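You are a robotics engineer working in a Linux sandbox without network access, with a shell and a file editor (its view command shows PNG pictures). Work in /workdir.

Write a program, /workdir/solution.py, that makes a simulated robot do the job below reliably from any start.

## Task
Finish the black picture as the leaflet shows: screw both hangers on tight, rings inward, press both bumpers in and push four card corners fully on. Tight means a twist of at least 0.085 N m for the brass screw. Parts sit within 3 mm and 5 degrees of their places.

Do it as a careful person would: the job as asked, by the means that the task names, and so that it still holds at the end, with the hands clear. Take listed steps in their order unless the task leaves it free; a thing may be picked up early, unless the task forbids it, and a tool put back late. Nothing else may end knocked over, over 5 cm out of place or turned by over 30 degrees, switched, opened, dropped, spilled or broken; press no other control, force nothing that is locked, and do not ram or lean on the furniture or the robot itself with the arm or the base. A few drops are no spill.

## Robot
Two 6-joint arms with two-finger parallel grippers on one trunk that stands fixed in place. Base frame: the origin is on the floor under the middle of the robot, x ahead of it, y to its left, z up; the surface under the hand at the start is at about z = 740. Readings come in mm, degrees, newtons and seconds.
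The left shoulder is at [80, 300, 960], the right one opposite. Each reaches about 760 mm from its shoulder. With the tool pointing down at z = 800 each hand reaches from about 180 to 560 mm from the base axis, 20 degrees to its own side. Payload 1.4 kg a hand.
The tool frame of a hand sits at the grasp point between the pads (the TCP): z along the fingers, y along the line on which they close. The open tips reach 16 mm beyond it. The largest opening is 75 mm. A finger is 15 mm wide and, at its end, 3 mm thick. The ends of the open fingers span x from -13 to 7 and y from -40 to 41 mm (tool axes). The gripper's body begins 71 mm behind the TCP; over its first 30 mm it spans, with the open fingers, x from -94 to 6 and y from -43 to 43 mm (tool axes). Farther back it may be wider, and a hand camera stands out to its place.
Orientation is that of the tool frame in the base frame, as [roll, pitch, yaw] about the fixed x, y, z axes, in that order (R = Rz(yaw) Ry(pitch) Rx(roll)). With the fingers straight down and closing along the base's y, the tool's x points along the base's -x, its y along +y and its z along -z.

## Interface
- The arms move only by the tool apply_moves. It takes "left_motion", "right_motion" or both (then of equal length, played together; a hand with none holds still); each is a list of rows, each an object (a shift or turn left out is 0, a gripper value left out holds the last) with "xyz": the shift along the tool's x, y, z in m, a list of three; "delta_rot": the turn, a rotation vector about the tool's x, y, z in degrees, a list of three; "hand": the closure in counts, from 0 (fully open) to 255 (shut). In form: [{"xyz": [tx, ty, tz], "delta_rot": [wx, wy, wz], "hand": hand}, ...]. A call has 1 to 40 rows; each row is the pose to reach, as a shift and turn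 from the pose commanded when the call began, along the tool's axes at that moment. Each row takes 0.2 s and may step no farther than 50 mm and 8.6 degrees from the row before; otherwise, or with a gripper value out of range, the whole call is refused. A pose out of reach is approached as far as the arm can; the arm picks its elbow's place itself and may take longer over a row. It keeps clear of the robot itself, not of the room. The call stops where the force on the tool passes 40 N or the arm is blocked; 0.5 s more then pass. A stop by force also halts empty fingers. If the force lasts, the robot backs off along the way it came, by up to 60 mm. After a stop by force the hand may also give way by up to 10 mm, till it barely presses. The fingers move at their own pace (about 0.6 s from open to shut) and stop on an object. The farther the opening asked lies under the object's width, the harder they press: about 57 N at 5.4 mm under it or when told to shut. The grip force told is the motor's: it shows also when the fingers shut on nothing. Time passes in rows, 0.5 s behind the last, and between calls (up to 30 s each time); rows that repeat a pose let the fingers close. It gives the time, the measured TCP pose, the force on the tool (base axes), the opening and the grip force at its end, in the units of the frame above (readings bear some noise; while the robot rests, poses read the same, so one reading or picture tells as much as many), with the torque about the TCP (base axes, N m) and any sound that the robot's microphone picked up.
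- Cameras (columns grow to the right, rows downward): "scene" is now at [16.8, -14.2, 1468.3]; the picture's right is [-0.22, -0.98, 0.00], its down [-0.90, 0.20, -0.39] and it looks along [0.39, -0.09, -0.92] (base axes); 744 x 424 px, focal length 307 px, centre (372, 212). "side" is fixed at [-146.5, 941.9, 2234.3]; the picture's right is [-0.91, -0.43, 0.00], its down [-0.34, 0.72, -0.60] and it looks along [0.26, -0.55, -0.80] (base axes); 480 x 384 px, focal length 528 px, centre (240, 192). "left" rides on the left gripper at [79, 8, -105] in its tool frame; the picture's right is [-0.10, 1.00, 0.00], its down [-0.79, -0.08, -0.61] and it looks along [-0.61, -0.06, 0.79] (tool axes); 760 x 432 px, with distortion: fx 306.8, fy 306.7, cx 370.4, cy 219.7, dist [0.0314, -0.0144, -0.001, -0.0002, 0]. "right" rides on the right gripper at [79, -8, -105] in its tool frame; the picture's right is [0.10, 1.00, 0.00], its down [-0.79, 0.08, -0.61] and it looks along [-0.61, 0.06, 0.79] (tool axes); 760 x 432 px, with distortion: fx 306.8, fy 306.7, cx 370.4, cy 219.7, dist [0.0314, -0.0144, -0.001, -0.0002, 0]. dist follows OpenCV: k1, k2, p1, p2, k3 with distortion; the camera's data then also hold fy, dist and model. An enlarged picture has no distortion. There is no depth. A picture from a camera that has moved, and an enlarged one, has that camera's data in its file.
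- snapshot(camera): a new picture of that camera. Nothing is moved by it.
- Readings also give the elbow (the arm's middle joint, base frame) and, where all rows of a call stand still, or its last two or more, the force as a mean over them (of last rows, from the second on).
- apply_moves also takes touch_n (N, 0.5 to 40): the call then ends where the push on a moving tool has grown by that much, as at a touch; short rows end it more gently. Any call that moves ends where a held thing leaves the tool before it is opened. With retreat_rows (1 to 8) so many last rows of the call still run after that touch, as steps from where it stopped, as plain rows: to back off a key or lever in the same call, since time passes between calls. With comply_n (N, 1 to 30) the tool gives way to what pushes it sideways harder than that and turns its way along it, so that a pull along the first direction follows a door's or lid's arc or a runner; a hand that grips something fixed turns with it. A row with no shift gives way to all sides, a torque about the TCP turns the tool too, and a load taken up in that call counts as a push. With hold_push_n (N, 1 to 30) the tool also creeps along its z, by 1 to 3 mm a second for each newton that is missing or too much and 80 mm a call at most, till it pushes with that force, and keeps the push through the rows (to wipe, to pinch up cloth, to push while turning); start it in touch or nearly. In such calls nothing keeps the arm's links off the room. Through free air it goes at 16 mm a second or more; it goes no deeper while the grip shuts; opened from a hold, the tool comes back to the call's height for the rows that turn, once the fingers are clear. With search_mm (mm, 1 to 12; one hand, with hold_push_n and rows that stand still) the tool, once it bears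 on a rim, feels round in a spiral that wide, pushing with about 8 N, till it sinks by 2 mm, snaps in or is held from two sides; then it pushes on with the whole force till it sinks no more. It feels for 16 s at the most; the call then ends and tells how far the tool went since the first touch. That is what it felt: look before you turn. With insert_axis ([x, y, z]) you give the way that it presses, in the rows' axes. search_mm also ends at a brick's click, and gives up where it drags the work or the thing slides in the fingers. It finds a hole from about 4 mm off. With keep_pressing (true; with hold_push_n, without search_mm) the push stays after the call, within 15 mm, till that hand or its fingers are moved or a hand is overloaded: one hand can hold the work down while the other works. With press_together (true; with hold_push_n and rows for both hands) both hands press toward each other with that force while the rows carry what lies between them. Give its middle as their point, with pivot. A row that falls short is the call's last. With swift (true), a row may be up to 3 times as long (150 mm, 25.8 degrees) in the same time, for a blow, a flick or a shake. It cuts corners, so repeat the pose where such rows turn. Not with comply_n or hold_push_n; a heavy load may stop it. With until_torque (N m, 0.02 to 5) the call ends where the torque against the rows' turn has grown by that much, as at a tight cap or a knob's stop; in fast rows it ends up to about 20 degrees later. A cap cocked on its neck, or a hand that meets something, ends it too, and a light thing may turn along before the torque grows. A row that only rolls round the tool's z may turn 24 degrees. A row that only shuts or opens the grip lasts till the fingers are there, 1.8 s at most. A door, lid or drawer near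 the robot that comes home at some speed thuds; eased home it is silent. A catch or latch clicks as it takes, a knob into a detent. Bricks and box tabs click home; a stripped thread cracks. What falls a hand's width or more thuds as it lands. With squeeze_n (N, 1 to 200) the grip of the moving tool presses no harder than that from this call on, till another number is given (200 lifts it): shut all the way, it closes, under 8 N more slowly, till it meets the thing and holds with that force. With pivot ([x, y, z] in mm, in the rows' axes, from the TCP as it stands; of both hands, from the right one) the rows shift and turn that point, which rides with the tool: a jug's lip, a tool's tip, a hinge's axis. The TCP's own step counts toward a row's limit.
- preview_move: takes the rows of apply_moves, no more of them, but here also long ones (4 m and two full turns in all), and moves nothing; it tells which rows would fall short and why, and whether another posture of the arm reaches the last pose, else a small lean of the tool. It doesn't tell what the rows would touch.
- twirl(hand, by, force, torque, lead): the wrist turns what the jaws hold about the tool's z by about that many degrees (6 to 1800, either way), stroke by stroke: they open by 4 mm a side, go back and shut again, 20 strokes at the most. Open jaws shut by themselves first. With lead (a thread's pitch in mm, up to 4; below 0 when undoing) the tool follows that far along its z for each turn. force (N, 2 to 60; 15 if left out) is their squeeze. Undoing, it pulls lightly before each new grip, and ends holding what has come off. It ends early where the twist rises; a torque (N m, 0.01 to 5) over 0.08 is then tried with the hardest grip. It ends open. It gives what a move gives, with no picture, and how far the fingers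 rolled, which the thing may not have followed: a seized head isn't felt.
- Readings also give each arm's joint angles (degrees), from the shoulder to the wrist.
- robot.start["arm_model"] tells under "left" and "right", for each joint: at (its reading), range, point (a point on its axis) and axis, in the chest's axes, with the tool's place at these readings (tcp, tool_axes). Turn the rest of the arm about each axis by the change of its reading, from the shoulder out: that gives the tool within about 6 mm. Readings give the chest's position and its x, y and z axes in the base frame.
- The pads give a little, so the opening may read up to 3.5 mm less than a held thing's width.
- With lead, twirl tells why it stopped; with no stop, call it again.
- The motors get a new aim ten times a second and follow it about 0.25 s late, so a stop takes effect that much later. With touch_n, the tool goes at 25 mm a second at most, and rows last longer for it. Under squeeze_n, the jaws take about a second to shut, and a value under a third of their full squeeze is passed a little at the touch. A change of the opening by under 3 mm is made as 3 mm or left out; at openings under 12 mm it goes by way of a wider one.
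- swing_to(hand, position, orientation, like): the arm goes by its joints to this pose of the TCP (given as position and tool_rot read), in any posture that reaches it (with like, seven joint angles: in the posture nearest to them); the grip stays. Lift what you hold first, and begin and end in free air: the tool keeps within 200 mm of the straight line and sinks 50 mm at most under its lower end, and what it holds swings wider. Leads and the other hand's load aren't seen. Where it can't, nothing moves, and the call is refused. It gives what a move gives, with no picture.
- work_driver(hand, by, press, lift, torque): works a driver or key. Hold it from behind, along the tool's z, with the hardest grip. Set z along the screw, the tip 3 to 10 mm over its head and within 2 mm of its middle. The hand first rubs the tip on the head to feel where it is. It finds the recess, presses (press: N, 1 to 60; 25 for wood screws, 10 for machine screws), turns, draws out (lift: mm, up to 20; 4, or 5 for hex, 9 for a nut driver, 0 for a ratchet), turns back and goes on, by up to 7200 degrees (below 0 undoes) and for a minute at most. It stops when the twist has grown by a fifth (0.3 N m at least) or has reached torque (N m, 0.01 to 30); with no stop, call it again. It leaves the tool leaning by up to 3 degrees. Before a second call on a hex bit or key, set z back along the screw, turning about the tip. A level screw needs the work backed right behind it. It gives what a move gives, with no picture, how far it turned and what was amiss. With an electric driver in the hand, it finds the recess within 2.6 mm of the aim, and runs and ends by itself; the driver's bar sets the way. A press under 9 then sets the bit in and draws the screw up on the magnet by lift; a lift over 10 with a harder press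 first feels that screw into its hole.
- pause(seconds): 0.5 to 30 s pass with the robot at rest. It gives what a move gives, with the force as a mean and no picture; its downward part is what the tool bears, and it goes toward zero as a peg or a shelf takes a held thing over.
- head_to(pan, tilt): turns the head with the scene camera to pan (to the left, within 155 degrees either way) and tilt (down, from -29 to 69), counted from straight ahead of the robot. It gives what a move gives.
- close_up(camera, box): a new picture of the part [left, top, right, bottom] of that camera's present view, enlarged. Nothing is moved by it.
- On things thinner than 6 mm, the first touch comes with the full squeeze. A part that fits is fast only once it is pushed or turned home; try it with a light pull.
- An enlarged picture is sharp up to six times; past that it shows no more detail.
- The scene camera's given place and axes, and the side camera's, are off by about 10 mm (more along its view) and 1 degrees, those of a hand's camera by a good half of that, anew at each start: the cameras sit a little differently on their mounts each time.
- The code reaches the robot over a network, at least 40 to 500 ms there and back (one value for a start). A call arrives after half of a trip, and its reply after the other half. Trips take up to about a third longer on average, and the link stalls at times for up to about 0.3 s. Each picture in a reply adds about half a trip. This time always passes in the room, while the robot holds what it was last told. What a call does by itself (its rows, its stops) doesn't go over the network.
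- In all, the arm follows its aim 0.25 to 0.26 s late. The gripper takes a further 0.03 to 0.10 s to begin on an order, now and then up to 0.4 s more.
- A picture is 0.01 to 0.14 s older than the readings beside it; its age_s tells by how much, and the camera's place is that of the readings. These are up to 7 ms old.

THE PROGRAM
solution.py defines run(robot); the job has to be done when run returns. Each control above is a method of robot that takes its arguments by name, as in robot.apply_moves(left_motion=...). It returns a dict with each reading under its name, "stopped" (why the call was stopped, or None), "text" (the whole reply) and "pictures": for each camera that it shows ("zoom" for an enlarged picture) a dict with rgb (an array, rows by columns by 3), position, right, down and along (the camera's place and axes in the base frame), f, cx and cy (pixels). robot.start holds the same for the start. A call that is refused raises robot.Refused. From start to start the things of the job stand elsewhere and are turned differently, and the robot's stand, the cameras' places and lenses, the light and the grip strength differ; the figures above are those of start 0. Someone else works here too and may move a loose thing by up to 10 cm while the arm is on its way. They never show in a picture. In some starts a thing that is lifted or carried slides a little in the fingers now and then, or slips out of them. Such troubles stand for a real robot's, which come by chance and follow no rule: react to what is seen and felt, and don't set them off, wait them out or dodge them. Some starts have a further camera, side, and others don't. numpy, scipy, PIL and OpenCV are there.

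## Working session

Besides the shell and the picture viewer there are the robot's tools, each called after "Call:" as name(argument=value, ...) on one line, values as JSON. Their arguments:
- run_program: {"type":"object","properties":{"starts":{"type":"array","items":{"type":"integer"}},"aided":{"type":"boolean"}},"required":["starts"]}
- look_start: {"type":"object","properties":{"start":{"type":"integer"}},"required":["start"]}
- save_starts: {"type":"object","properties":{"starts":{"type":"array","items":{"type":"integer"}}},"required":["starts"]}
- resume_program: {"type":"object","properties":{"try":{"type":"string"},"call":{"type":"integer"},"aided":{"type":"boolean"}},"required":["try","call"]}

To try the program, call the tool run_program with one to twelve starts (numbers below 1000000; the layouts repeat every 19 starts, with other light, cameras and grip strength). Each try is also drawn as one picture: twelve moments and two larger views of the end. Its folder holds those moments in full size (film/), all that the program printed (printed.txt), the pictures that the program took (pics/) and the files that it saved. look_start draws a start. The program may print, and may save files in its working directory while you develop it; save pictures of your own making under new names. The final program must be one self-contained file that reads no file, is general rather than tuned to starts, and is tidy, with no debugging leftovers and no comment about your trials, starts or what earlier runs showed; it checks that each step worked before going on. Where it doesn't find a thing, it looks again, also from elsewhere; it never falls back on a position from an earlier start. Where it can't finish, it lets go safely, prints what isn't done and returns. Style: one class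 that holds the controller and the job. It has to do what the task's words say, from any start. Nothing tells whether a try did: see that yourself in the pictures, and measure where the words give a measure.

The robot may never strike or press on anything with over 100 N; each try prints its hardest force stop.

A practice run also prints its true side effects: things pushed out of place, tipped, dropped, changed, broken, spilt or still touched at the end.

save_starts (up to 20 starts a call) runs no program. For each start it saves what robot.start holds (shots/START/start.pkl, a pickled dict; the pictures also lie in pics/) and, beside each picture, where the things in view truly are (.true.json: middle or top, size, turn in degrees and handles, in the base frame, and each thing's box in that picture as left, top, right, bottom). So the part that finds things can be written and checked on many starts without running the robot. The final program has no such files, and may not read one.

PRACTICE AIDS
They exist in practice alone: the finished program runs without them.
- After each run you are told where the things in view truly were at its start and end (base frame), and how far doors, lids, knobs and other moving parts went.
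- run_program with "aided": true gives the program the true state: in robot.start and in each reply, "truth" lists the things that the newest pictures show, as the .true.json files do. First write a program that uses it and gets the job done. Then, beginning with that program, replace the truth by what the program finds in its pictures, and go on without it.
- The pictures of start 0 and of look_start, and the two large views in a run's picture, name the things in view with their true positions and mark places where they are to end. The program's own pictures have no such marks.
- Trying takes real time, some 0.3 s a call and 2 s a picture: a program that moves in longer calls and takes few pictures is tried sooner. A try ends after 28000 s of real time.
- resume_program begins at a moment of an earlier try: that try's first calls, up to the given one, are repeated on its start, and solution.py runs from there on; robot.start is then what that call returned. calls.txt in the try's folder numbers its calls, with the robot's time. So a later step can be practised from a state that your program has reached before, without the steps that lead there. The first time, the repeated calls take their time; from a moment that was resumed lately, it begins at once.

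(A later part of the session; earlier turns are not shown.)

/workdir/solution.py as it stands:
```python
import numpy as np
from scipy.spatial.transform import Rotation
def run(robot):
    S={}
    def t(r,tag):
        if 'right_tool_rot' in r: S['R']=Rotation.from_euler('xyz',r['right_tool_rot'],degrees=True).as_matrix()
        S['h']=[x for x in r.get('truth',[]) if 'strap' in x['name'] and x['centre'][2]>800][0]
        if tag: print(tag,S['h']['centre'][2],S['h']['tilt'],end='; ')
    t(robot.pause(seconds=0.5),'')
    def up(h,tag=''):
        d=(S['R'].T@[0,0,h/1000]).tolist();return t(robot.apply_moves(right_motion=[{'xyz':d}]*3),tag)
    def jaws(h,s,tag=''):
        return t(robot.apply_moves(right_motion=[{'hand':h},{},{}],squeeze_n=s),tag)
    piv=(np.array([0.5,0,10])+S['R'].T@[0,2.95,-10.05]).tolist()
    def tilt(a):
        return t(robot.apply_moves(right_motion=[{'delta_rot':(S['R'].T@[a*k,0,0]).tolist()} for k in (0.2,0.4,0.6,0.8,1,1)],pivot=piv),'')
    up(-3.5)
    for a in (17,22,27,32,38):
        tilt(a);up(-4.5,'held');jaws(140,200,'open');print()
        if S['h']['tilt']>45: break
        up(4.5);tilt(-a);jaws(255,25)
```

Call:
resume_program(try="045_start87", call=69, aided=true)

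```text
start 87: the program ran to its end; ended at 158 s after 5 calls; force stops 0; side effects: hang picture is still touched; picture: runs/050_start87/film.png
truly, at the start (base frame, mm): corner protector middle [345.0, 296.0, 754.0], turned -177.0 degrees; corner protector middle [351.0, 197.0, 754.0], turned -177.0 degrees; corner protector middle [466.0, 203.0, 754.0], turned -177.0 degrees; corner protector middle [461.0, 303.0, 754.0], turned -177.0 degrees; strap hanger middle [246.0, -437.0, 751.0], turned 1.0 degrees; strap hanger middle [340.0, -392.0, 762.0], turned 107.0 degrees; brass screw middle [440.0, -496.0, 759.0], turned -157.0 degrees; wall bumper middle [283.0, -327.0, 759.0], turned 4.0 degrees; brass screw middle [274.0, -375.0, 759.0], turned 72.0 degrees; wall bumper middle [302.0, -278.0, 759.0], turned 47.0 degrees; electric cross screwdriver middle [476.0, -422.0, 910.0], turned -92.0 degrees; hanger board middle [393.0, -390.0, 748.0], turned -92.0 degrees; tool block middle [477.0, -423.0, 786.0], turned -92.0 degrees; corner board middle [406.0, 250.0, 745.0], turned -87.0 degrees; black picture frame middle [400.0, -66.0, 813.0], turned -90.0 degrees; picture cradle middle [400.0, -66.0, 777.0], turned -90.0 degrees
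truly, at the end (base frame, mm): corner protector middle [345.0, 296.0, 754.0], turned -177.0 degrees; corner protector middle [351.0, 197.0, 754.0], turned -177.0 degrees; corner protector middle [466.0, 203.0, 754.0], turned -177.0 degrees; corner protector middle [461.0, 303.0, 754.0], turned -177.0 degrees; strap hanger middle [246.0, -437.0, 751.0], turned 1.0 degrees; strap hanger middle [435.0, -1.0, 835.0], turned -91.0 degrees; wall bumper middle [283.0, -327.0, 759.0], turned 4.0 degrees; wall bumper middle [302.0, -278.0, 759.0], turned 47.0 degrees; black picture frame middle [400.0, -66.0, 813.0], turned -90.0 degrees; picture cradle middle [400.0, -66.0, 777.0], turned -90.0 degrees; corner board middle [406.0, 250.0, 745.0], turned -87.0 degrees; hanger leaflet middle [735.0, 2.0, 873.0], turned -91.0 degrees; hanger board middle [393.0, -390.0, 748.0], turned -92.0 degrees; tool block middle [477.0, -423.0, 786.0], turned -92.0 degrees; electric cross screwdriver middle [476.0, -422.0, 910.0], turned -92.0 degrees
held 837.0 16; open 835.0 60;
```

```bash
cd /workdir && ls && wc -l src/*.py && cat final.sh mk.sh && cat dev/full.py
```

```text
__pycache__
dev
final.sh
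lg
lst.py
mk.sh
mont.py
out.txt
ov
pics
runs
shots
show.py
solution.py
src
start0
sub.py
   185 src/a_geom.py
   182 src/b_shapes.py
   299 src/c_vision.py
   300 src/d_motion.py
   104 src/e_look.py
   121 src/f_survey.py
   101 src/g_plan.py
   322 src/h_handle.py
   182 src/i_find.py
   178 src/j_driver.py
   305 src/k_job.py
   159 src/l_whole.py
     4 src/z_run.py
  2442 total
#!/bin/bash
cd /workdir; cat src/*.py | grep -v '# DEV$' > solution.py; python3 -m py_compile solution.py; python3 -m pyflakes solution.py 2>/dev/null; wc -l solution.py; date
#!/bin/bash
cd /workdir; cat src/[a-y]_*.py dev/hook.py "$@" > solution.py; python3 -m py_compile solution.py; date
STAGES='msbc';MAXT=8
def skipped(job,step,part): return {'mount_hanger':'m','tighten':'s','fit_bumper':'b','fit_corner':'c'}[step.__name__] not in STAGES
def trouble_seen(job):
    print('TROUBLE');checkpoint(job);job.troubles=getattr(job,'troubles',0)+1
    if job.troubles>=MAXT: raise KeyError('too many troubles')
def experiment(robot):
    job=PictureFitter(robot)
    try: job.run()
    finally:
        checkpoint(job)
        for p in job.parts: print('FINAL',p.name,None if p.pose is None else job.offset(p),p.setbacks);true_offset(job,p)
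```

```bash
cd /workdir && cat src/b_shapes.py
```

```text
# ---------------------------------------------------------------- the things

def brick(x, y, z):
    return np.array(list(itertools.product(x, y, z)), float)


def circle(radius, x=0.0, y=0.0, z=0.0, count=24):
    angles = np.arange(count) * 2 * np.pi / count
    return np.c_[x + radius * np.cos(angles), y + radius * np.sin(angles), np.full(count, float(z))]


def rectangle(half_length, half_width, x=0.0):
    """A loop of short stretches, so that it may run past a camera."""
    corners = np.c_[np.multiply((half_length, half_width), QUADRANTS) + (x, 0), np.zeros(4)]
    sides = [np.linspace(a, b, int(norm(b - a) / 15), endpoint=False) for a, b in zip(corners, np.roll(corners, -1, 0))]
    return np.roll(np.vstack(sides), 1, 0)


def lathe(*profile):
    return np.vstack([circle(radius, z=z) for radius, z in profile])


def wire(points, radius):
    """One round rod for each stretch between the points."""
    rods = []
        across = np.linalg.svd((b - a)[None])[2][1:]
        rim = circle(radius, count=10)[:, :2] @ across
        rods.append(np.vstack([a + rim, b + rim]))
    return rods


def shape(name, pieces, pitch, loops=(), **more):
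    """A thing made of convex pieces, with flat loops drawn on it.

    The pitch is the spacing of the points at which its outline is tested.
    """
    points = np.vstack(list(pieces) + [loop for loop, _ in loops])
    middle = (points.min(0) + points.max(0)) / 2
    few = points[np.unique((points @ brick(*[(-1, 0.01, 1.02)] * 3).T).argmax(0))]
    return Record(name=name, pieces=pieces, loops=loops, pitch=pitch, points=points, few=few,
                  middle=middle, radius=norm(points - middle).max(), **more)


def pinches(place, width, pad, pitches, squeeze, flips=(0, 180), play=6, worth=1.0):
    """Ways to pinch a thing across the y axis of a place on it, with the pad's point there.

    The grips are the thing's poses in tool axes. Holds of less worth are for tight spots.
    """
    return [Record(grip=inverse(place @ DOWN @ turn('y', pitch) @ turn('z', flip) @ shift(*np.negative(pad))),
                   width=width, opening=width + 2 * play, squeeze=squeeze, pitch=pitch, worth=worth)
            for pitch in pitches for flip in flips]


def resting(model, *turns):
    """The poses in which the thing, so turned, stands on the origin."""
    turns = np.array(turns)
    x, y, _ = carry(turns, model.middle).T
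    return shift(-x, -y, -carry(turns, model.points)[..., 2].min(1)) @ turns


TABLE_Z, BOARD_Z, PICTURE_Z = 740.0, 751.0, 824.0
PICTURE_HALF, PICTURE_THICKNESS = np.array([125.0, 100.0]), 22.0
SCREW_HOLES = ((35.0, 85.0), (35.0, -85.0))
BUMPER_HOLES = ((-110.0, 30.0), (-110.0, -30.0))
SCREW_TRAVEL, CRADLE_TRAVEL = 9.45, 43.0
QUADRANTS = ((1, 1), (-1, 1), (-1, -1), (1, -1))
UPRIGHT, ROUND = np.eye(4), turn('z', np.arange(0.0, 360, 10))
ALL_ROUND, SLANTS = np.arange(-180.0, 180, 5), np.arange(-50.0, 51, 10)

# The picture's origin is in the middle of its back, with x toward its top.
PICTURE = shape('picture', [], 5, [(rectangle(123.5, 98.5), 1), (rectangle(11.2, 25.8, 53.1), 1)]
                + [(circle(2.6, *hole, count=16), -1) for hole in SCREW_HOLES + BUMPER_HOLES])
TAPED_PICTURE = shape('picture', [], 3, PICTURE.loops + [(rectangle(102.6, 77.85), 0), (rectangle(80.25, 55.95), 0)])
PICTURE_BACK = brick(np.arange(-121.0, 122), np.arange(-96.0, 97), (0,)).reshape(243, -1, 3)
# How yellow its back is: the rim, the tape, the panel and the label, as (near, far, half width, shade).
PICTURE_PATTERN = ((-125, 125, 100, 1.0), (-105, 105, 79, 2.0), (-81, 81, 56, 0.9), (50, 72, 25, 0.0))

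# Of each part: the turns that leave it alike, how far it wobbles in the fingers,
# the range of its tints, the score that marks a find, its holds, the ways in which it may rest, those in which it
# waits for a new hold, and the tilts from which it drops into these.
RING_PLANE = shift(13.6, 0, 3) @ turn('y', -56)
RING = carry(RING_PLANE, np.vstack([(0, -7, 0), (0, -9.5, 0), np.roll(circle(9.5, 10.8, count=12), 3, 0)[:7],
                                    (0, 9.5, 0), (0, 7, 0)]))
RING_HOLDS = pinches(RING_PLANE @ shift(8.5) @ turn('y', 56), 21.6, (0.5, 0, 10), ALL_ROUND, 25)
HANGER = shape('hanger', [brick((-8.4, 15.4), (-7.2, 7.2), (0, 1.55)), brick((11.5, 15.5), (-7.2, 7.2), (1.55, 4.4))]
               + wire(RING, 1.1), 1.2, [(circle(3.17, z=1.55, count=16), 0), (circle(3.17, count=16)[::-1], 0)],
               alike=UPRIGHT[None], wobble=(0.8, 0.9, 0.8, 2.5, 2.5, 4), tints=((-1, -1), (0.26, 0.42)), sure=0.6,
               tilts=turn('y', np.array([0.0, 10, 19])), holds=RING_HOLDS + pinches(shift(-1, 0, 0.7), 14.4, (0, 0, 12), ALL_ROUND, 25))
ASKEW = (25, -25, 155, -155)
HANGER.holds += pinches(RING_PLANE @ shift(8) @ turn('y', 56), 21.6, (0, 0, 11), SLANTS, 12, ASKEW, 3.5, 0.3)
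HANGER.holds += pinches(shift(-3, 0, 0.7), 14.4, (0, 0, 11), SLANTS - 60, 12, ASKEW, 5, 0.3)
for place in (RING_PLANE @ shift(17.5) @ turn('y', 90), shift(-4, 0, 0.8) @ turn('y', -90)):
    HANGER.holds += pinches(place @ turn('z', 90), 2, (0, 0, 11), SLANTS, 25, worth=0.33)
    for lean in (0, 20, -20):
        HANGER.holds += pinches(place @ shift(z=1.5) @ turn('y', lean) @ turn('z', 90), 2, (0, 0, 12.5), SLANTS[1::2], 25,
                                (0, 180) + ASKEW, 4.5, 0.25 - abs(lean) / 300)
HANGER.holds += [hold for aside in (-3, 0, 3.5) for hold in pinches(
    RING_PLANE @ shift(9) @ turn('y', 56), 21.6, (aside, 0, 12.5), SLANTS, 25, play=3, worth=0.7)]
HANGER.rests = resting(HANGER, UPRIGHT, turn('y', 60), turn('y', 210), turn('x', 80), turn('x', -80))
HANGER.waits = HANGER.rests[:2]

SCREW = shape('screw', [lathe((1.8, 0), (2.5, 0.9), (2.5, 12)), lathe((4.5, 12), (4.5, 14.8), (3.6, 16))], 0.7,
              [(circle(radius, z=16, count=16), 0) for radius in (2.85, 3.6)], alike=ROUND, wobble=(0.6, 0.5, 0.6, 4, 4, 1),
              tints=((0, 0.6), (2, 4)), sure=0.6, tilts=[UPRIGHT],
              holds=pinches(shift(z=13.4), 9, (0, 0, 11.5), ALL_ROUND, 25, (0,)))
SCREW.holds += pinches(shift(z=14.5), 9, (0, 0, 13.3), SLANTS, 25, (0,), 3, 0.6)
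SCREW.holds += [hold for sign in (1, -1) for pitch in np.arange(30.0, 111, 10) for hold in pinches(
    shift(z=13.4), 9, (sign * np.interp(pitch, (55, 105), (3.6, -3.6)) - 0.5, 0, 12.7), [sign * pitch], 25, (0,), 5, 0.9)]
SCREW.rests = resting(SCREW, UPRIGHT, turn('y', 80), turn('y', 180), turn('y', 13))
SCREW.waits = SCREW.rests[:2]
SCREW_HEAD = shape('screw head', SCREW.pieces[1:], 0.7, SCREW.loops[:1])

BUMPER = shape('bumper', [lathe((1, 0), (2.4, 2.4), (2.4, 6)), lathe((7.5, 6), (7.5, 13), (5.3, 15.6))], 1,
               [(circle(5.3, z=15.6, count=16), 0)], alike=ROUND, wobble=(0.6, 0.5, 0.6, 2, 2, 1),
               tints=((-0.2, -0.3), (0.2, 0.32)), sure=0.65, tilts=turn('y', np.array([0.0, 14, -14])),
               holds=pinches(shift(z=10), 15, (0, 0, 12), ALL_ROUND, 25, (0,)))
BUMPER.holds += pinches(shift(z=11.8), 15, (0, 0, 12.5), SLANTS, 25, (0,), 3.5, 0.7)
BUMPER.holds += pinches(shift(z=8.5), 15, (0, 0, 12), SLANTS + 180, 25, (0,), worth=0.9)
for pad, worth in (((-4.2, 0, 12.8), 0.5), ((3.2, 0, 12.8), 0.5), ((-4.4, 0, 14.1), 0.25)):
    BUMPER.holds += [hold for pitch in ALL_ROUND[np.sign(ALL_ROUND % 90) > 0] for hold in pinches(
        shift(z=9.8 + 2.3 * np.cos(np.radians(pitch))), 15, pad, [pitch], 25, (0,), 3.5, worth)]
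BUMPER.rests = resting(BUMPER, UPRIGHT, turn('y', 90), turn('y', 180), turn('y', 43))
BUMPER.waits = BUMPER.rests[:2]

# A corner stands on its mouth with its tip along z. It is held by its faces or, very gently, by a wall's ends.
CORNER_FACE = np.array([(x, 13.55, z) for x, z in ((-34.2, 0), (-36.8, 3.6), (0, 40.3), (36.8, 3.6), (34.2, 0))])
CORNER_FACES = [CORNER_FACE, CORNER_FACE * (-1, -1, 1)]
CORNER_TIP, CORNER_DEPTH = np.array([0, 0, 40.3]), 37.8
CORNER = shape('corner', [np.vstack(CORNER_FACES)], 2, [(face, 0) for face in CORNER_FACES],
               alike=turn('z', np.array([0.0, 180])), wobble=(1.2, 0.6, 1.2, 0.4, 1.5, 1), tints=((0.08, 0.15), (0.45, 0.58)), sure=0.7,
               tilts=[UPRIGHT] + [turn('y', way) @ turn('x', -28) @ turn('y', -way) for way in (0, 110, -110)],
               holds=pinches(shift(z=31), 27, (0, 0, 11), np.arange(-50.0, 51, 10), 18, (0,))
               + pinches(shift(25, 0, 7), 27, (0, 0, 11), np.arange(80.0, 151, 10), 10)
               + [hold for wall in (45, -45) for pitch in np.arange(-40.0, 71, 5) for hold in pinches(
                   shift(z=3.55) @ turn('y', wall) @ shift(0, 2, 23) @ turn('y', -90) @ turn('x', -90),
                   52, (0, 0, np.interp(pitch, (20, 60), (4, 10))), [pitch], 9)])
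CORNER.rests = resting(CORNER, turn('x', 90), UPRIGHT, turn('y', 135))
CORNER.waits = CORNER.rests[:1]
CORNER_TOP = shape('corner face', [], 2, CORNER.loops)
CORNER_LIP = shape('corner lip', [], 2, [(face[::2] * (1, 1, 0.001), 0) for face in CORNER_FACES])

PARTS_BOARD = shape('parts board', [], 8, [(rectangle(129.7, 109.6), 0)])
CORNER_BOARD = shape('corner board', [], 8, [(rectangle(119.7, 109.4), 0)])
CRADLE = shape('cradle', [brick((-139, 139), (-22, 22), (-84, -10))], 4, alike=UPRIGHT[None],
               holds=pinches(shift(-134, 0, -19), 44, (0, 0, 10), SLANTS, 200)
               + pinches(shift(-135, 0, -16), 44, (-5, 0, 10), SLANTS, 200, worth=0.9))
LEAFLET_LEAN = turn('y', 31)
LEAFLET = shape('leaflet', [carry(LEAFLET_LEAN, brick((0, 1), (-212, 212), (0, 300)))], 12)
BLOCK = shape('tool block', [brick((-35, 35), (-52.5, 52.5), (0, 70))], 4, [(circle(5, z=70, count=12), -1)])
BLOCK_HOLE = shape('hole', [], 1, [(circle(5, z=64), -1)])
DRIVER = shape('driver', [np.vstack([circle(radius, 15 * x, 15 * y, z, 12) for x, y in QUADRANTS
                                     for radius, z in ((2, 111), (6, 115), (6, 216), (2, 220))])], 4,
               alike=turn('z', np.array([0.0, 90, 180, 270])),
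               holds=pinches(shift(z=172), 42, (-6, 0, -4), np.arange(-90.0, -34, 5), 200, (0,), 0))
DRIVER.room = (-26, -24, 60), (26, 24, 222)
DRIVER.few = np.vstack([DRIVER.few, brick((0,), (0,), range(0, 100, 12)), circle(28, z=100, count=8)])
BIT = shape('bit', [lathe((0.7, 0), (2.65, 6.5), (2.65, 23.5)), lathe((3.05, 23.5), (3.05, 60))], 0.7)
FINGER_END = np.array([(6.3, 0, -6), (6.3, 0, 13.2), (4.5, 0, 15), (-5.3, 0, 15), (-24, 0, -6),
                       (5.8, 6, -6), (5.8, 2.3, 13), (4.2, 1.8, 14.7), (-5.3, 1.8, 14.7), (-22, 4, -6)])
FINGER = np.vstack([FINGER_END, brick((-70, 7), (0, 26), (-60,))])
PALM = brick((-94, 8), (-66, 66), (-100, -60))
FINGERS = shape('fingers', [(FINGER_END + (0, FULL_OPENING / 2, 0)) * (1, sign, 1) for sign in (1, -1)], 0.5)


def corner_seat(quadrant):
    """The pose of a fitted corner in the picture's axes."""
    return (shift(*PICTURE_HALF * quadrant, -PICTURE_THICKNESS / 2) @ turn('z', np.degrees(np.arctan2(*quadrant[::-1])))
            @ turn('y', 90) @ turn('z', 90) @ shift(z=-CORNER_DEPTH))


def corner_entries():
    """Poses, from its seat, in which a corner hangs partly on; and how much worse each is than straight and deep."""
    poses, costs = [], []
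    for skew, aside, depth in itertools.product((0, 9, -9, 17, -17, 25, -25), (0, 8, -8, 15, -15, 19, -19), (15, 19, 23)):
        widest = max(depth * np.tan(np.radians(45 + sign * skew)) + sign * aside for sign in (1, -1))
        if abs(aside) + depth < CORNER_DEPTH - 3 and widest < 33:
            poses.append(shift(z=CORNER_DEPTH) @ turn('y', skew) @ shift(-aside, 0, -depth))
            costs.append(0.01 * abs(skew) + 0.005 * abs(aside) + 0.03 * (23 - depth))
    return np.array(poses), np.array(costs)
```

```bash
cd /workdir && cat src/g_plan.py
```

```text
    # ------------------------------------------------------------ choosing a hold

    def ease(self, arm, tools, opening, ignore=()):
        """How well the arm can take each tool pose: below 0 not at all, from about 1 on with room to spare."""
        joints = self.joints_for(arm, tools)
        least = np.minimum(self.limit_margin(joints) - 2, (joints[:, 2] - 24) * 0.6) / 12
        valid = least > -0.15
        least[valid] = np.minimum(least[valid], self.clearance(arm, joints[valid], opening, ignore, fine=True) / 10)
        strain = 0.08 * (joints[:, 4] / 70)**2 + 0.04 * (joints[:, 5] / 120)**2 + 0.15 * (1 + tools[:, 2, 2])
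        strain += 0.15 * (1 + tools[:, 2, :3] @ arm.mount[:3, 2])**2
        return np.minimum(least, 1 + 0.1 * np.clip(least, 0, 2.5) - strain)

    @staticmethod
    def backed(tools, distance):
        """The tool poses drawn back from the work, upward and along the fingers."""
        way = unit((0, 0, 1) - 0.6 * tools[..., :3, 2])
        way = unit(way - (way * tools[..., :3, 1]).sum(-1, keepdims=True) * tools[..., :3, 1])
        return shift(*np.moveaxis(way * distance, -1, 0)) @ tools

    def hold_ease(self, arm, part, poses, holds, alike=None):
        """For each pose of the part and each hold, the best ease and its tool pose."""
        grips, openings, worth = (np.array([getattr(hold, key) for hold in holds]) for key in ('grip', 'opening', 'worth'))
        tools = np.reshape(poses, (-1, 1, 1, 4, 4)) @ (part.model.alike if alike is None else alike) @ inverse(grips)[:, None]
        ease = np.full(tools.shape[:3], -1.0)
        for opening in np.unique(openings):
            some = (openings[:, None] == opening) & (tools[..., 2, 2] < -0.2)
            ease[some] = self.ease(arm, tools[some], opening, (part.name,))
            some &= ease > 0
            ease[some] = np.minimum(ease[some], self.ease(arm, self.backed(tools[some], 25), opening, (part.name,)))
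        if part.model is not DRIVER:
            ease *= np.interp(tools[..., 2, :3] @ arm.mount[:3, 2], (-0.3, 0), (1, 0.4))
        for snag in self.snags:
            ease *= 1 - 0.6 * np.exp(-np.square((tools - snag) / (0.6, 0.6, 0.6, 15)).sum((-2, -1)))
        return ease.max(2) * worth, np.take_along_axis(tools, ease.argmax(2)[..., None, None, None], 2)[:, :, 0]

    def best_moves(self, part, anchors, costs, poses, holds=None):
        """For each of the poses, the best way to carry the part between it and one of the anchor poses."""
        moves, holds = [Record(merit=-1.0)] * len(poses), holds or part.model.holds
        for arm in self.arms:
            ease, anchor_tools = self.hold_ease(arm, part, anchors, holds)
            ease = np.minimum(ease, 1.3) * (1 - np.reshape(costs, (-1, 1)))
            usable = np.flatnonzero(ease.max(0) > 0.01)
            if len(usable) == 0:
                continue
            far_ease, tools = self.hold_ease(arm, part, poses, [holds[k] for k in usable])
            merit = np.minimum(ease.max(0)[usable], far_ease) * 0.8 + (ease.max(0)[usable] + far_ease) * 0.1
            merit[far_ease < 0.01] = -1
            merit *= 1 - min(0.5, 0.2 * self.setbacks) * self.random.random(merit.shape)
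            for index, best in enumerate(merit.argmax(1)):
                if merit[index, best] > max(0, moves[index].merit):
                    anchor = ease[:, usable[best]].argmax()
                    moves[index] = Record(merit=merit[index, best], arm=arm, hold=holds[usable[best]],
                                          poses=(anchors[anchor], poses[index]),
                                          tools=(anchor_tools[anchor, usable[best]], tools[index, best]))
        return moves

    def free_places(self, part, rest):
        """Poses in which the part could wait on the picture's back, so resting."""
        model, yaws = part.model, np.arange(0.0, 360, 20)
        reach = PICTURE_HALF - max(20, 0.62 * model.radius)
        spots = [(-1, 0), (-0.4, 0), (0.3, 0), (-0.5, 1), (-0.5, -1), (-1, 1), (-1, -1), (1, 1), (1, -1)]
        if len(model.alike) > 4:
            spots, yaws = spots[1:5], yaws[::2] if abs(rest[2, 2]) < 0.99 else yaws[:1]
        poses = np.vstack([self.picture @ shift(*reach * spot) @ turn('z', yaws) @ rest for spot in spots])
        body = carry(poses, ((model.few[:, None] + model.few) / 2).reshape(-1, 3))
        room = [self.box_distance(box, body).min(1) for box in self.obstacles((part.name, *self.boxes))]
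        return poses[np.min(room, 0) > 9] if room else poses

    def set_downs(self, part, places):
        """Moves that leave the part at one of the places, each with the place's index."""
        model = part.model
        for tilt, height in itertools.product(model.tilts, (0, 4) if model is HANGER else (0,)):
            drops = places @ shift(*model.middle) @ tilt @ shift(*-model.middle)
            drops = shift(z=PICTURE_Z + height - carry(drops, model.points)[..., 2].min(1)) @ drops
            for index, move in enumerate(self.best_moves(part, [part.pose], [0], drops)):
                if move.merit > 0:
                    move.rest, move.grace = places[index], 1 if np.allclose(tilt, UPRIGHT) and not height else 0.8
                    yield index, move

    def next_move(self, part, goals, costs):
        """The move that takes the part to one of the goal poses or, where no hold serves both, toward it."""
        firm = [hold for hold in part.model.holds if hold.width > 3]
        direct = self.best_moves(part, goals, costs, [part.pose], firm)[0]
        if direct.merit > 0:
            direct.poses, direct.tools, direct.rest = direct.poses[::-1], direct.tools[::-1], None
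        if direct.merit > (0.45 if part.relays < 2 else 0):
            return direct
        choices, merit = [(direct.merit + 0.3 * np.sign(direct.merit), direct)], operator.itemgetter(0)
        waits = [places for places in (self.free_places(part, rest) for rest in part.model.waits) if len(places)]
        for places in waits:
            onward = np.array([move.merit for move in self.best_moves(part, goals, costs, places, firm)])
            best = np.argsort(-onward)[:min(30, (onward > 0).sum())]
            choices += [(min(move.merit, onward[best[index]]) * move.grace, move)
                        for index, move in (self.set_downs(part, places[best]) if len(best) else ())]
        if part.pose[2, 3] > PICTURE_Z - 10:
            waits = [places for places in waits if places[0, 2, :3] @ part.pose[2, :3] < 0.9 or max(choices, key=merit)[0] <= 0]
        for places in waits if max(choices, key=merit)[0] < 0.3 else ():
            nearest = np.argsort(norm(carry(inverse(self.picture) @ places, part.model.middle) - (-50, 0, 0)))[:18]
            choices += [(0.25 * move.merit * move.grace, move) for _, move in self.set_downs(part, places[nearest])]
        return max(choices, key=merit)[1]
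```

```bash
cd /workdir && cat src/h_handle.py
```

```text
    # ------------------------------------------------------------ measuring

    def mask_parts(self, view, but=None):
        """Hides the known parts in the view, all but one and the plate under it."""
        for part in self.parts:
            poses = [self.tool(arm) @ arm.grip for arm in self.arms if arm.held is part] + [part.pose]
            if part is not but and poses[0] is not None and carry(inverse(view.pose), poses[0][:3, 3])[2] > 70:
                pieces = part.model.pieces[getattr(but, 'hanger', None) is part:]
                hide(view, [carry(poses[0], piece) for piece in pieces], 2 + int(view.focal[0] / 400))
        return view

    @staticmethod
    def reaches(view, model, pose):
        grain = norm(pose[:3, 3] - view.pose[:3, 3]) / view.focal[0]
        return np.maximum(np.array([1.2, 0.7, 0.35, 0.2]) * model.pitch**0.5 / grain, 2)

    def refit(self, view, model, pose, reach, doubt, turns=(0.0,)):
        """Finds a resting part again within reach of the pose. Gives the fit."""
        middle = carry(pose, model.middle)
        poses = shift(*middle) @ turn('z', np.array(turns)) @ shift(*-middle) @ pose
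        starts = [start for _, start in search(view, model, poses, reach, model.pitch / 3, 3, (doubt[0, 0] / doubt[2, 2])**0.5)]
        return max((align(view, model, start, doubt, self.reaches(view, model, pose)) for start in [pose] + starts),
                   key=lambda fit: fit.score * min(1, 0.5 + fit.seen))

    def see_part(self, arm, part, pose, reach, doubt):
        """Looks closely for the part near the pose. Gives the fit."""
        model = part.model
        view = self.mask_parts(self.look_at(arm, carry(pose, model.middle), model.radius + reach), part)
        round_on_end = len(model.alike) > 4 and abs(pose[2, 2]) > 0.95
        fit = self.refit(view, model, pose, reach, doubt, (0.0,) if round_on_end else np.arange(-2, 3) * min(reach, 8))
        fit.eye = view.pose[:3, 3]
        print('   see', part.name, gap(fit.pose, pose), round(fit.score, 2), round(fit.seen, 2), 'v', view.index)  # DEV
        return fit

    def see_picture(self, arm):
        """The picture's pose as this arm finds it from where it is, as far as its camera shows it."""
        view, fits = self.mask_parts(self.look(arm)), []
        for ring in (np.vstack([np.zeros(3), circle(3, count=5)]), circle(6.5, count=10)):
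            fits += [align(view, TAPED_PICTURE, start, spread(2, 2, 0.8, 0.2, 0.2, 0.7), (7, 5, 3, 2))
                     for start in shift(*ring.T) @ self.picture]
            fit = align(view, TAPED_PICTURE, max(fits, key=lambda fit: fit.score).pose, spread(2, 2, 1, 0.3, 0.3, 0.7), (3, 2, 2))
            if fit.score > 0.62:
                break
        print('   picture', gap(fit.pose, self.picture), round(fit.score, 2), round(fit.seen, 2), 'v', view.index)  # DEV
        return fit.pose if fit.score > 0.42 and fit.seen > 0.07 else self.picture

    def holding(self, arm):
        return -4.5 < arm.opening - arm.hold.width < 3

    def see_held(self, arm):
        """Measures how the part sits in the fingers."""
        self.require(self.holding(arm), f'the {arm.held.model.name} is not in the hand')
        model, grip = arm.held.model, arm.grip
        view = self.look_at(arm, carry(self.tool(arm) @ grip, model.middle), model.radius + 6)
        view.pose = self.camera(arm)
        reaches, doubt = self.reaches(view, model, grip), spread(*model.wobble)
        fit = align(view, model, grip, doubt, np.r_[1.5 * reaches[0], reaches])
        pitches = np.arange(-12.0, 13, 4) if fit.score > 0.7 else np.arange(-48.0, 49, 4)
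        skews = np.array([0.0, 12, -12, 24, -24][:5 if fit.score < 0.7 and model is HANGER else 1])
        leans = np.array([0.0, 19, -19][:3 if fit.score < 0.4 and model is not CORNER else 1])
        slips = turn('x', leans)[:, None, None] @ turn('z', skews)[:, None] @ turn('y', pitches)
        slips = shift(z=10) @ slips.reshape(-1, 4, 4) @ shift(z=-10)
        firm = fit  # DEV
        for _, start in search(view, model, slips @ grip, 9, model.pitch / 3, 3, 1):
            slid = align(view, model, start, spread(1.5, 0.7, 1.5, 2, 5, 3), reaches)
            if slid.score * min(1, slid.seen / max(fit.seen, 0.3)) > fit.score + 0.12:
                fit, doubt = slid, spread(3, 3, 3, 10, 15, 10)
        print('   held', gap(fit.pose, grip), round(firm.score, 2), 'SLID' * (fit is not firm), round(fit.score, 2), round(fit.seen, 2), arm.opening, 'v', view.index)  # DEV
        self.require(fit.score > 0.3, f'the {model.name} is not seen in the hand')
        arm.grip, _ = merge(grip, 4 * doubt, fit, view.pose[:3, 3], 0.05, 0.04)

    # ------------------------------------------------------------ picking up and putting down

    @staticmethod
    def require(condition, trouble):
        if not condition:
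            raise RuntimeError(trouble)

    @staticmethod
    def tool_for(model, pose, grip, near):
        """The tool pose, nearest to the given one, that has a part at this pose in this grip."""
        tools = pose @ (turn('z', np.arange(0, 360, 0.5)) if len(model.alike) > 4 else model.alike) @ inverse(grip)
        return tools[norm(gap(tools, near)[:, 3:]).argmin()]

    def approach(self, arm, tools, opening=None):
        """Travels to one of the tool poses, to the first that leaves ample room."""
        self.require(self.park(self.other(arm)), 'the other arm is in the way')
        goals = self.joints_for(arm, np.array(tools))
        goals = goals[(self.limit_margin(goals) > 1.5) & (self.clearance(arm, goals, opening) > 1)]
        room = np.minimum(self.clearance(arm, goals, opening, fine=True), 24)
        for joints in goals[np.argsort(4 * np.arange(len(goals)) - room)]:
            if self.travel(arm, joints, opening):
                return
            self.require(not arm.held or self.holding(arm), 'the load has left the hand')
        self.require(False, 'there is no free way')

    def lose(self, part):
        """Forgets where the part is, and gives up the step."""
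        part.hint, part.pose = carry(part.pose, part.model.middle), None
        self.let_downs.append(part.hint)
        self.require(False, f'the {part.model.name} is not where it was')

    def close_in(self, move, part):
        """Takes the open fingers round the part, placing it anew from three views on the way.

        Gives the tool's pose, or None where the part turns out to lie otherwise than the move was planned for.
        """
        arm, hold, tool, model = move.arm, move.hold, move.tools[0], part.model
        opening = hold.opening
        self.approach(arm, [tool @ shift(-25, 0, -70), shift(z=45) @ self.backed(tool, 25),
                            self.backed(tool, 45), self.backed(tool, 25)], max(opening, 40))
        view = self.mask_parts(self.look_at(arm, carry(part.pose, model.middle), model.radius + 14), part)
        fit = self.identify(view, model, project(view, carry(part.pose, model.middle)), part.pose)
        print('   first', part.name, gap(fit.pose, part.pose) if fit.score else '', round(fit.score, 2), 'v', view.index)  # DEV
        if fit.score < 0.42:
            self.lose(part)
        part.pose, doubt = merge(fit.pose, spread(6, 6, 2, 1.5, 1.5, 10), fit, view.pose[:3, 3], 0.1)
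        for distance, reach in ((12, 4), (0, 2)):
            tool = self.tool_for(model, part.pose, hold.grip, tool)
            change = gap(tool, move.tools[0]) / (5, 5, 5, 10, 10, 10)
            if distance and norm(change) > 1 and self.ease(arm, tool[None], opening, (part.name,))[0] < 0.6 * move.merit:
                return None
            self.require(self.limit_margin(self.joints_for(arm, tool)) > 0.7, f'the {model.name} is out of reach')
            self.glide(arm, self.backed(tool, 2 * distance + 3), self.backed(tool, distance), stride=8 + distance, opening=opening)
            fit = self.see_part(arm, part, part.pose, reach, spread(4, 4, 2, 1.5, 1.5, 8))
            if distance and fit.score < 0.4:
                self.lose(part)
            if fit.score > 0.35:
                part.pose, doubt = merge(part.pose, doubt + spread(0.2, 0.2, 0.2, 0.1, 0.1, 0.1), fit, fit.eye, 0.1)
        return self.tool_for(model, part.pose, hold.grip, tool)

    def pinch(self, arm, part, hold, tool):
        """Shuts the fingers on the part, with the tool at this pose, and lifts it. A pose that fails is shunned later."""
        n = self.robot.n  # DEV
        error = self.settle(arm, tool, (0, 0, 11), 0.8, (1, 0.7, 1))
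        self.snags.append(tool)
        self.require(error < np.clip(0.25 * hold.width, 2, 2 + self.setbacks), f'the fingers do not get to the {part.model.name}')
        self.set_jaws(arm, 0, hold.squeeze)
        arm.held, arm.hold, arm.source = part, hold, tool
        arm.grip = inverse(self.tool(arm)) @ tool @ hold.grip
        arm.grip = shift(y=-carry(arm.grip @ inverse(hold.grip), (0, 0, 10))[1]) @ arm.grip
        print('   pinch', round(error, 2), self.robot.n - n, 'w', arm.opening, gap(arm.grip, hold.grip))  # DEV
        self.require(self.holding(arm), f'the fingers missed the {part.model.name}')
        self.glide(arm, shift(z=5) @ tool, self.backed(tool, 25))
        self.see_held(arm)
        self.snags.pop()

    def hover(self, move):
        """Carries the part to just over where the move puts it."""
        arm = move.arm
        tool = self.tool_for(arm.held.model, move.poses[1], arm.grip, move.tools[1])
        self.approach(arm, [self.backed(tool, 25), self.backed(tool, 35), self.backed(move.tools[1], 25)])
        self.see_held(arm)

    def tool_with(self, arm, pose):
        """The tool pose that has the held part at this pose."""
        tool = self.tool_for(arm.held.model, pose, arm.grip, self.tool(arm))
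        self.require(self.limit_margin(self.joints_for(arm, tool)) > 0.7, 'the place is out of reach')
        return tool

    def lower(self, arm, goal, depth, rehearsals=(1, 1 / 2, 1 / 3)):
        """Rehearses the way to just over the goal (picture axes), then aims the held part that much under it.

        Gives where the part and the camera have got to, in the picture's axes.
        """
        point = arm.grip[:3, 3]
        for height, learn in [(3.2, learn) for learn in rehearsals] + [(-depth, 0)]:
            tool = self.tool_with(arm, self.see_picture(arm) @ goal)
            self.require(self.swoop(arm, tool, point, height, learn), 'something is in the way')
            print('   swoop', gap(self.tool(arm) @ arm.grip, tool @ arm.grip)[:3], '#', self.robot.n)  # DEV
        return self.locate(arm)

    def locate(self, arm):
        """Where the held part and the camera are, in the picture's axes."""
        self.see_held(arm)
        return (inverse(self.see_picture(arm)) @ self.tool(arm) @ np.array([arm.grip, self.camera(arm)]))[:, :3, 3]

    def rub(self, arm, steps, radius):
        """Slides the held part's tip by the steps (picture axes) and round the last, pressing lightly so that a hole catches it.

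        Gives where the part has got to, in the picture's axes.
        """
        steps = np.vstack([steps, steps[-1] + circle(radius, count=8)[np.arange(9 * (radius > 0)) % 8, :2], steps[-1]])
        arm.weight = -1.0
        ran = self.glide(arm, *shift(*self.picture[:3, :2] @ steps.T) @ self.tool(arm), stride=1.2, learn=0)
        arm.weight = 0.0
        self.require(ran, 'something is in the way')
        return self.locate(arm)[0]

    def tug(self, arm, place):
        """Lifts the held part a little from its place (picture axes). Tells whether it stays fast on the picture."""
        tool = self.tool(arm)
        picture = shift(*(tool @ arm.grip)[:3, 3] - carry(self.picture, place)) @ self.picture
        self.glide(arm, shift(z=6) @ tool, stride=2.2, learn=0)
        self.see_held(arm)
        view, hinge = self.mask_parts(self.look(arm)), shift(y=-np.sign(place[1]) * PICTURE_HALF[1])
        tipped = picture @ hinge @ turn('x', np.sign(place[1]) * np.arange(0, 2, 0.6)) @ inverse(hinge)
        fit = max((align(view, TAPED_PICTURE, start, spread(2, 2, 2, 1, 1, 1), (8, 6, 4, 3, 2, 2)) for start in tipped),
                  key=lambda fit: fit.score)
        rise = (inverse(fit.pose if fit.score > 0.42 else picture) @ self.tool(arm) @ arm.grip)[2, 3] - place[2]
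        print('   tug', round(rise, 2), round(fit.score, 2), 'read', round((self.tool(arm) - tool)[2, 3], 2))  # DEV
        fast = rise < (1 if fit.score > 0.42 else 3)
        if fast:
            self.glide(arm, tool, stride=2.2, learn=0)
        return fast

    def gauge(self, arm, goal, rehearsals):
        """Sets the held part on the picture's back, which tells how far along its line of sight it is held."""
        for rehearsals in (rehearsals, (), ()):
            place, eye = self.lower(arm, goal, 2.2, rehearsals)
            print('   gauge', place - goal[:3, 3])  # DEV
            step = self.picture[:3, :3] @ (eye - place) * np.clip(place[2], -2, 2) / (place - eye)[2]
            arm.grip = inverse(self.tool(arm)) @ shift(*step) @ self.tool(arm) @ arm.grip
            if -1.1 < place[2] < 2.2:
                return

    def set_down(self, move):
        """Leaves the held part on the picture's back, to be taken up anew."""
        arm, pose = move.arm, move.poses[1]
        self.hover(move)
        tool = self.tool_for(arm.held.model, pose, arm.grip, move.tools[1])
        if self.ease(arm, tool[None], arm.opening, (arm.held.name,))[0] < 0:
            tool = move.tools[1]
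        heights = [carry(place, arm.held.model.points)[:, 2].min() for place in (pose, tool @ arm.grip)]
        tool = shift(z=heights[0] - heights[1]) @ tool
        self.glide(arm, shift(z=5) @ tool, shift(z=2.5) @ tool)
        self.touch_down(arm, heights[0] - 0.5)
        self.let_go(arm, move.rest)

    def touch_down(self, arm, level):
        """Lowers the held part till it bears on the level, since the least fall may tip it over."""
        for _ in range(3):
            height = carry(self.tool(arm) @ arm.grip, arm.held.model.points)[:, 2].min() - level
            if height < 0.2:
                return
            self.nudge(arm, (0, 0, -min(height, 3) - 0.9))

    def let_go(self, arm, pose):
        """Opens the fingers and draws them back. The part is then taken to have the pose."""
        part, tool = arm.held, self.tool(arm)
        arm.held, arm.weight, part.pose, part.hint = None, 0.0, pose, tool[:3, 3]
        self.set_jaws(arm, arm.hold.opening)
        self.glide(arm, self.backed(tool, 28), stride=16)

    def bring(self, part, goals, costs=(0,)):
        """Takes the part in a hold that serves one of the goals (picture axes), if need be by way of the picture's back."""
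        part.relays = 0
        for _ in range(7):
            move = self.choose_move(part, self.picture @ np.array(goals), costs)
            arm = move.arm
            print('move', part.name, arm.name, move.hold.width, move.hold.pitch, round(move.merit, 2), 'relay' * (move.rest is not None), '#', self.robot.n, self.robot.clock)  # DEV
            tool = self.close_in(move, part)
            if tool is None:
                continue
            self.pinch(arm, part, move.hold, tool)
            if move.rest is None:
                return move
            self.set_down(move)
            part.relays += 1
        self.require(False, f'the {part.model.name} does not come to lie as needed')

    def choose_move(self, part, goals, costs):
        """The next move for the part. Where there is none, a loose twin takes its place.

        Failing that, it is looked for anew and, if found at the same place, pushed into the open.
        """
        for twin in [part] + [twin for twin in self.parts if twin.model is part.model and twin is not part]:
            if twin.pose is not None and (twin is part or not self.sits(twin, 25, 45) and not self.hangs(twin)):
                part.pose, twin.pose, part.hint, twin.hint = twin.pose, part.pose, twin.hint, part.hint
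                sunk = self.sunk(part.model, part.pose)
                for rise in (np.clip(sunk, 0, 2) * (sunk < 3), 1.2):
                    part.pose = shift(z=rise) @ part.pose
                    move = self.next_move(part, goals, costs)
                    if move.merit > 0 and sum(norm((snag - move.tools[0])[:3, 3]) < 25 for snag in self.snags) < 3:
                        return move
                part.pose = shift(z=-1.2) @ part.pose
        self.require(part.pose is not None, f'no {part.model.name} is found')
        if self.let_down_at(carry(part.pose, part.model.middle)) % 2:
            self.push_out(part)
        self.lose(part)

    def best_tool(self, tools, costs, ignore=()):
        """The arm and the index of the way, a row of tool poses, that suits shut fingers best."""
        eases = [self.ease(arm, tools.reshape(-1, 4, 4), 0, ignore).reshape(tools.shape[:2]).min(1) for arm in self.arms]
        side, index = np.unravel_index(np.argmax(np.array(eases) * (1 - costs)), np.shape(eases))
        self.require(eases[side][index] > 0, 'the fingers cannot get there')
        return self.arms[side], index

    def push_out(self, part):
        """Pushes the part with the shut fingertips to where it can be taken."""
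        model, tip, points = part.model, np.array([0, 0, 15.0]), carry(part.pose, part.model.points)
        foot = np.r_[carry(part.pose, model.middle)[:2], points[:, 2].min()]
        steps = np.vstack([circle(reach, count=12) for reach in (25, 50, 80)]) @ self.boards[0][:3, :3].T * (1, 1, 0)
        lines = foot + (0, 0, 4) + np.linspace(0 * steps, steps, 9)
        room = np.min([self.box_distance(box, lines) for box in self.obstacles((part.name,))
                       if self.box_corners(box)[:, 2].max() > foot[2] + 3], 0)
        ahead = carry(inverse(self.picture), lines)[..., 0]
        gain = np.max([self.hold_ease(arm, part, shift(*steps.T) @ part.pose, model.holds[::5])[0].max(1) for arm in self.arms], 0)
        gain = np.clip(gain, 0.1, 0.5) * np.clip(room[-1], 8, 45) / (norm(steps) + 60) * (1 - 0.3 * self.random.random(len(steps)))
        gain *= (room > np.minimum(room[0], 0.7 * model.radius) - 1).all(0) & (ahead[-1] > np.minimum(-165, ahead[0] - 4))
        gain *= self.level_under(lines[-1]) > foot[2] - 20
        way, bearing, lean, spin, lift = (grid.ravel() for grid in np.meshgrid(
            np.argsort(-gain)[:6], np.arange(0.0, 360, 30), (8.0, 20, 28, 40, 55), np.arange(0.0, 360, 30),
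            (2.5, min(0.45 * np.ptp(points[:, 2]), 6.5))))
        stances, course = turn('z', bearing) @ turn('y', lean) @ turn('z', spin) @ DOWN @ shift(*-tip), unit(steps[way])
        edgewise, _, slant = np.einsum('ni,nij->jn', course, stances[:, :3, :3])
        behind = ((foot - points) @ course.T).max(0) + 5 + 4 * np.abs(edgewise) + 12 * np.maximum(-slant, 0)
        lowest = carry(stances, np.vstack([FINGER_END, FINGER_END * (1, -1, 1)]))[..., 2].min(1)
        tools = shift(*(foot - behind[:, None] * course).T) @ shift(z=lift - lowest) @ stances
        ways = np.stack([shift(z=10) @ tools @ shift(z=-25), tools, shift(*(steps[way] + 4 * course).T) @ tools], 1)
        worth = gain[way] * (1 - lean / 150) * (1 - 0.6 * np.abs(edgewise)) * (1 - lift / 20)
        arm, index = self.best_tool(ways, 1 - worth, (part.name,))
        print('shove', part.name, arm.name, steps[way[index]], lean[index], lift[index], edgewise[index].round(2), '#', self.robot.n, self.robot.clock)  # DEV
        self.approach(arm, ways[index, :1], 0)
        fit = self.see_part(arm, part, part.pose, 6, ON_LEVEL)
        above, start, end = shift(*(fit.pose - part.pose)[:2, 3] * (fit.score > 0.4)) @ ways[index]
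        self.glide(arm, above, start, stride=8)
        self.settle(arm, start, tip, 1.2, (1, 1, 1))
        self.glide(arm, end, stride=3, learn=0)
        self.glide(arm, shift(*-4 * course[index]) @ end, shift(*-4 * course[index]) @ shift(z=10) @ end @ shift(z=-25))
        part.pose = shift(*steps[way[index]]) @ part.pose
```

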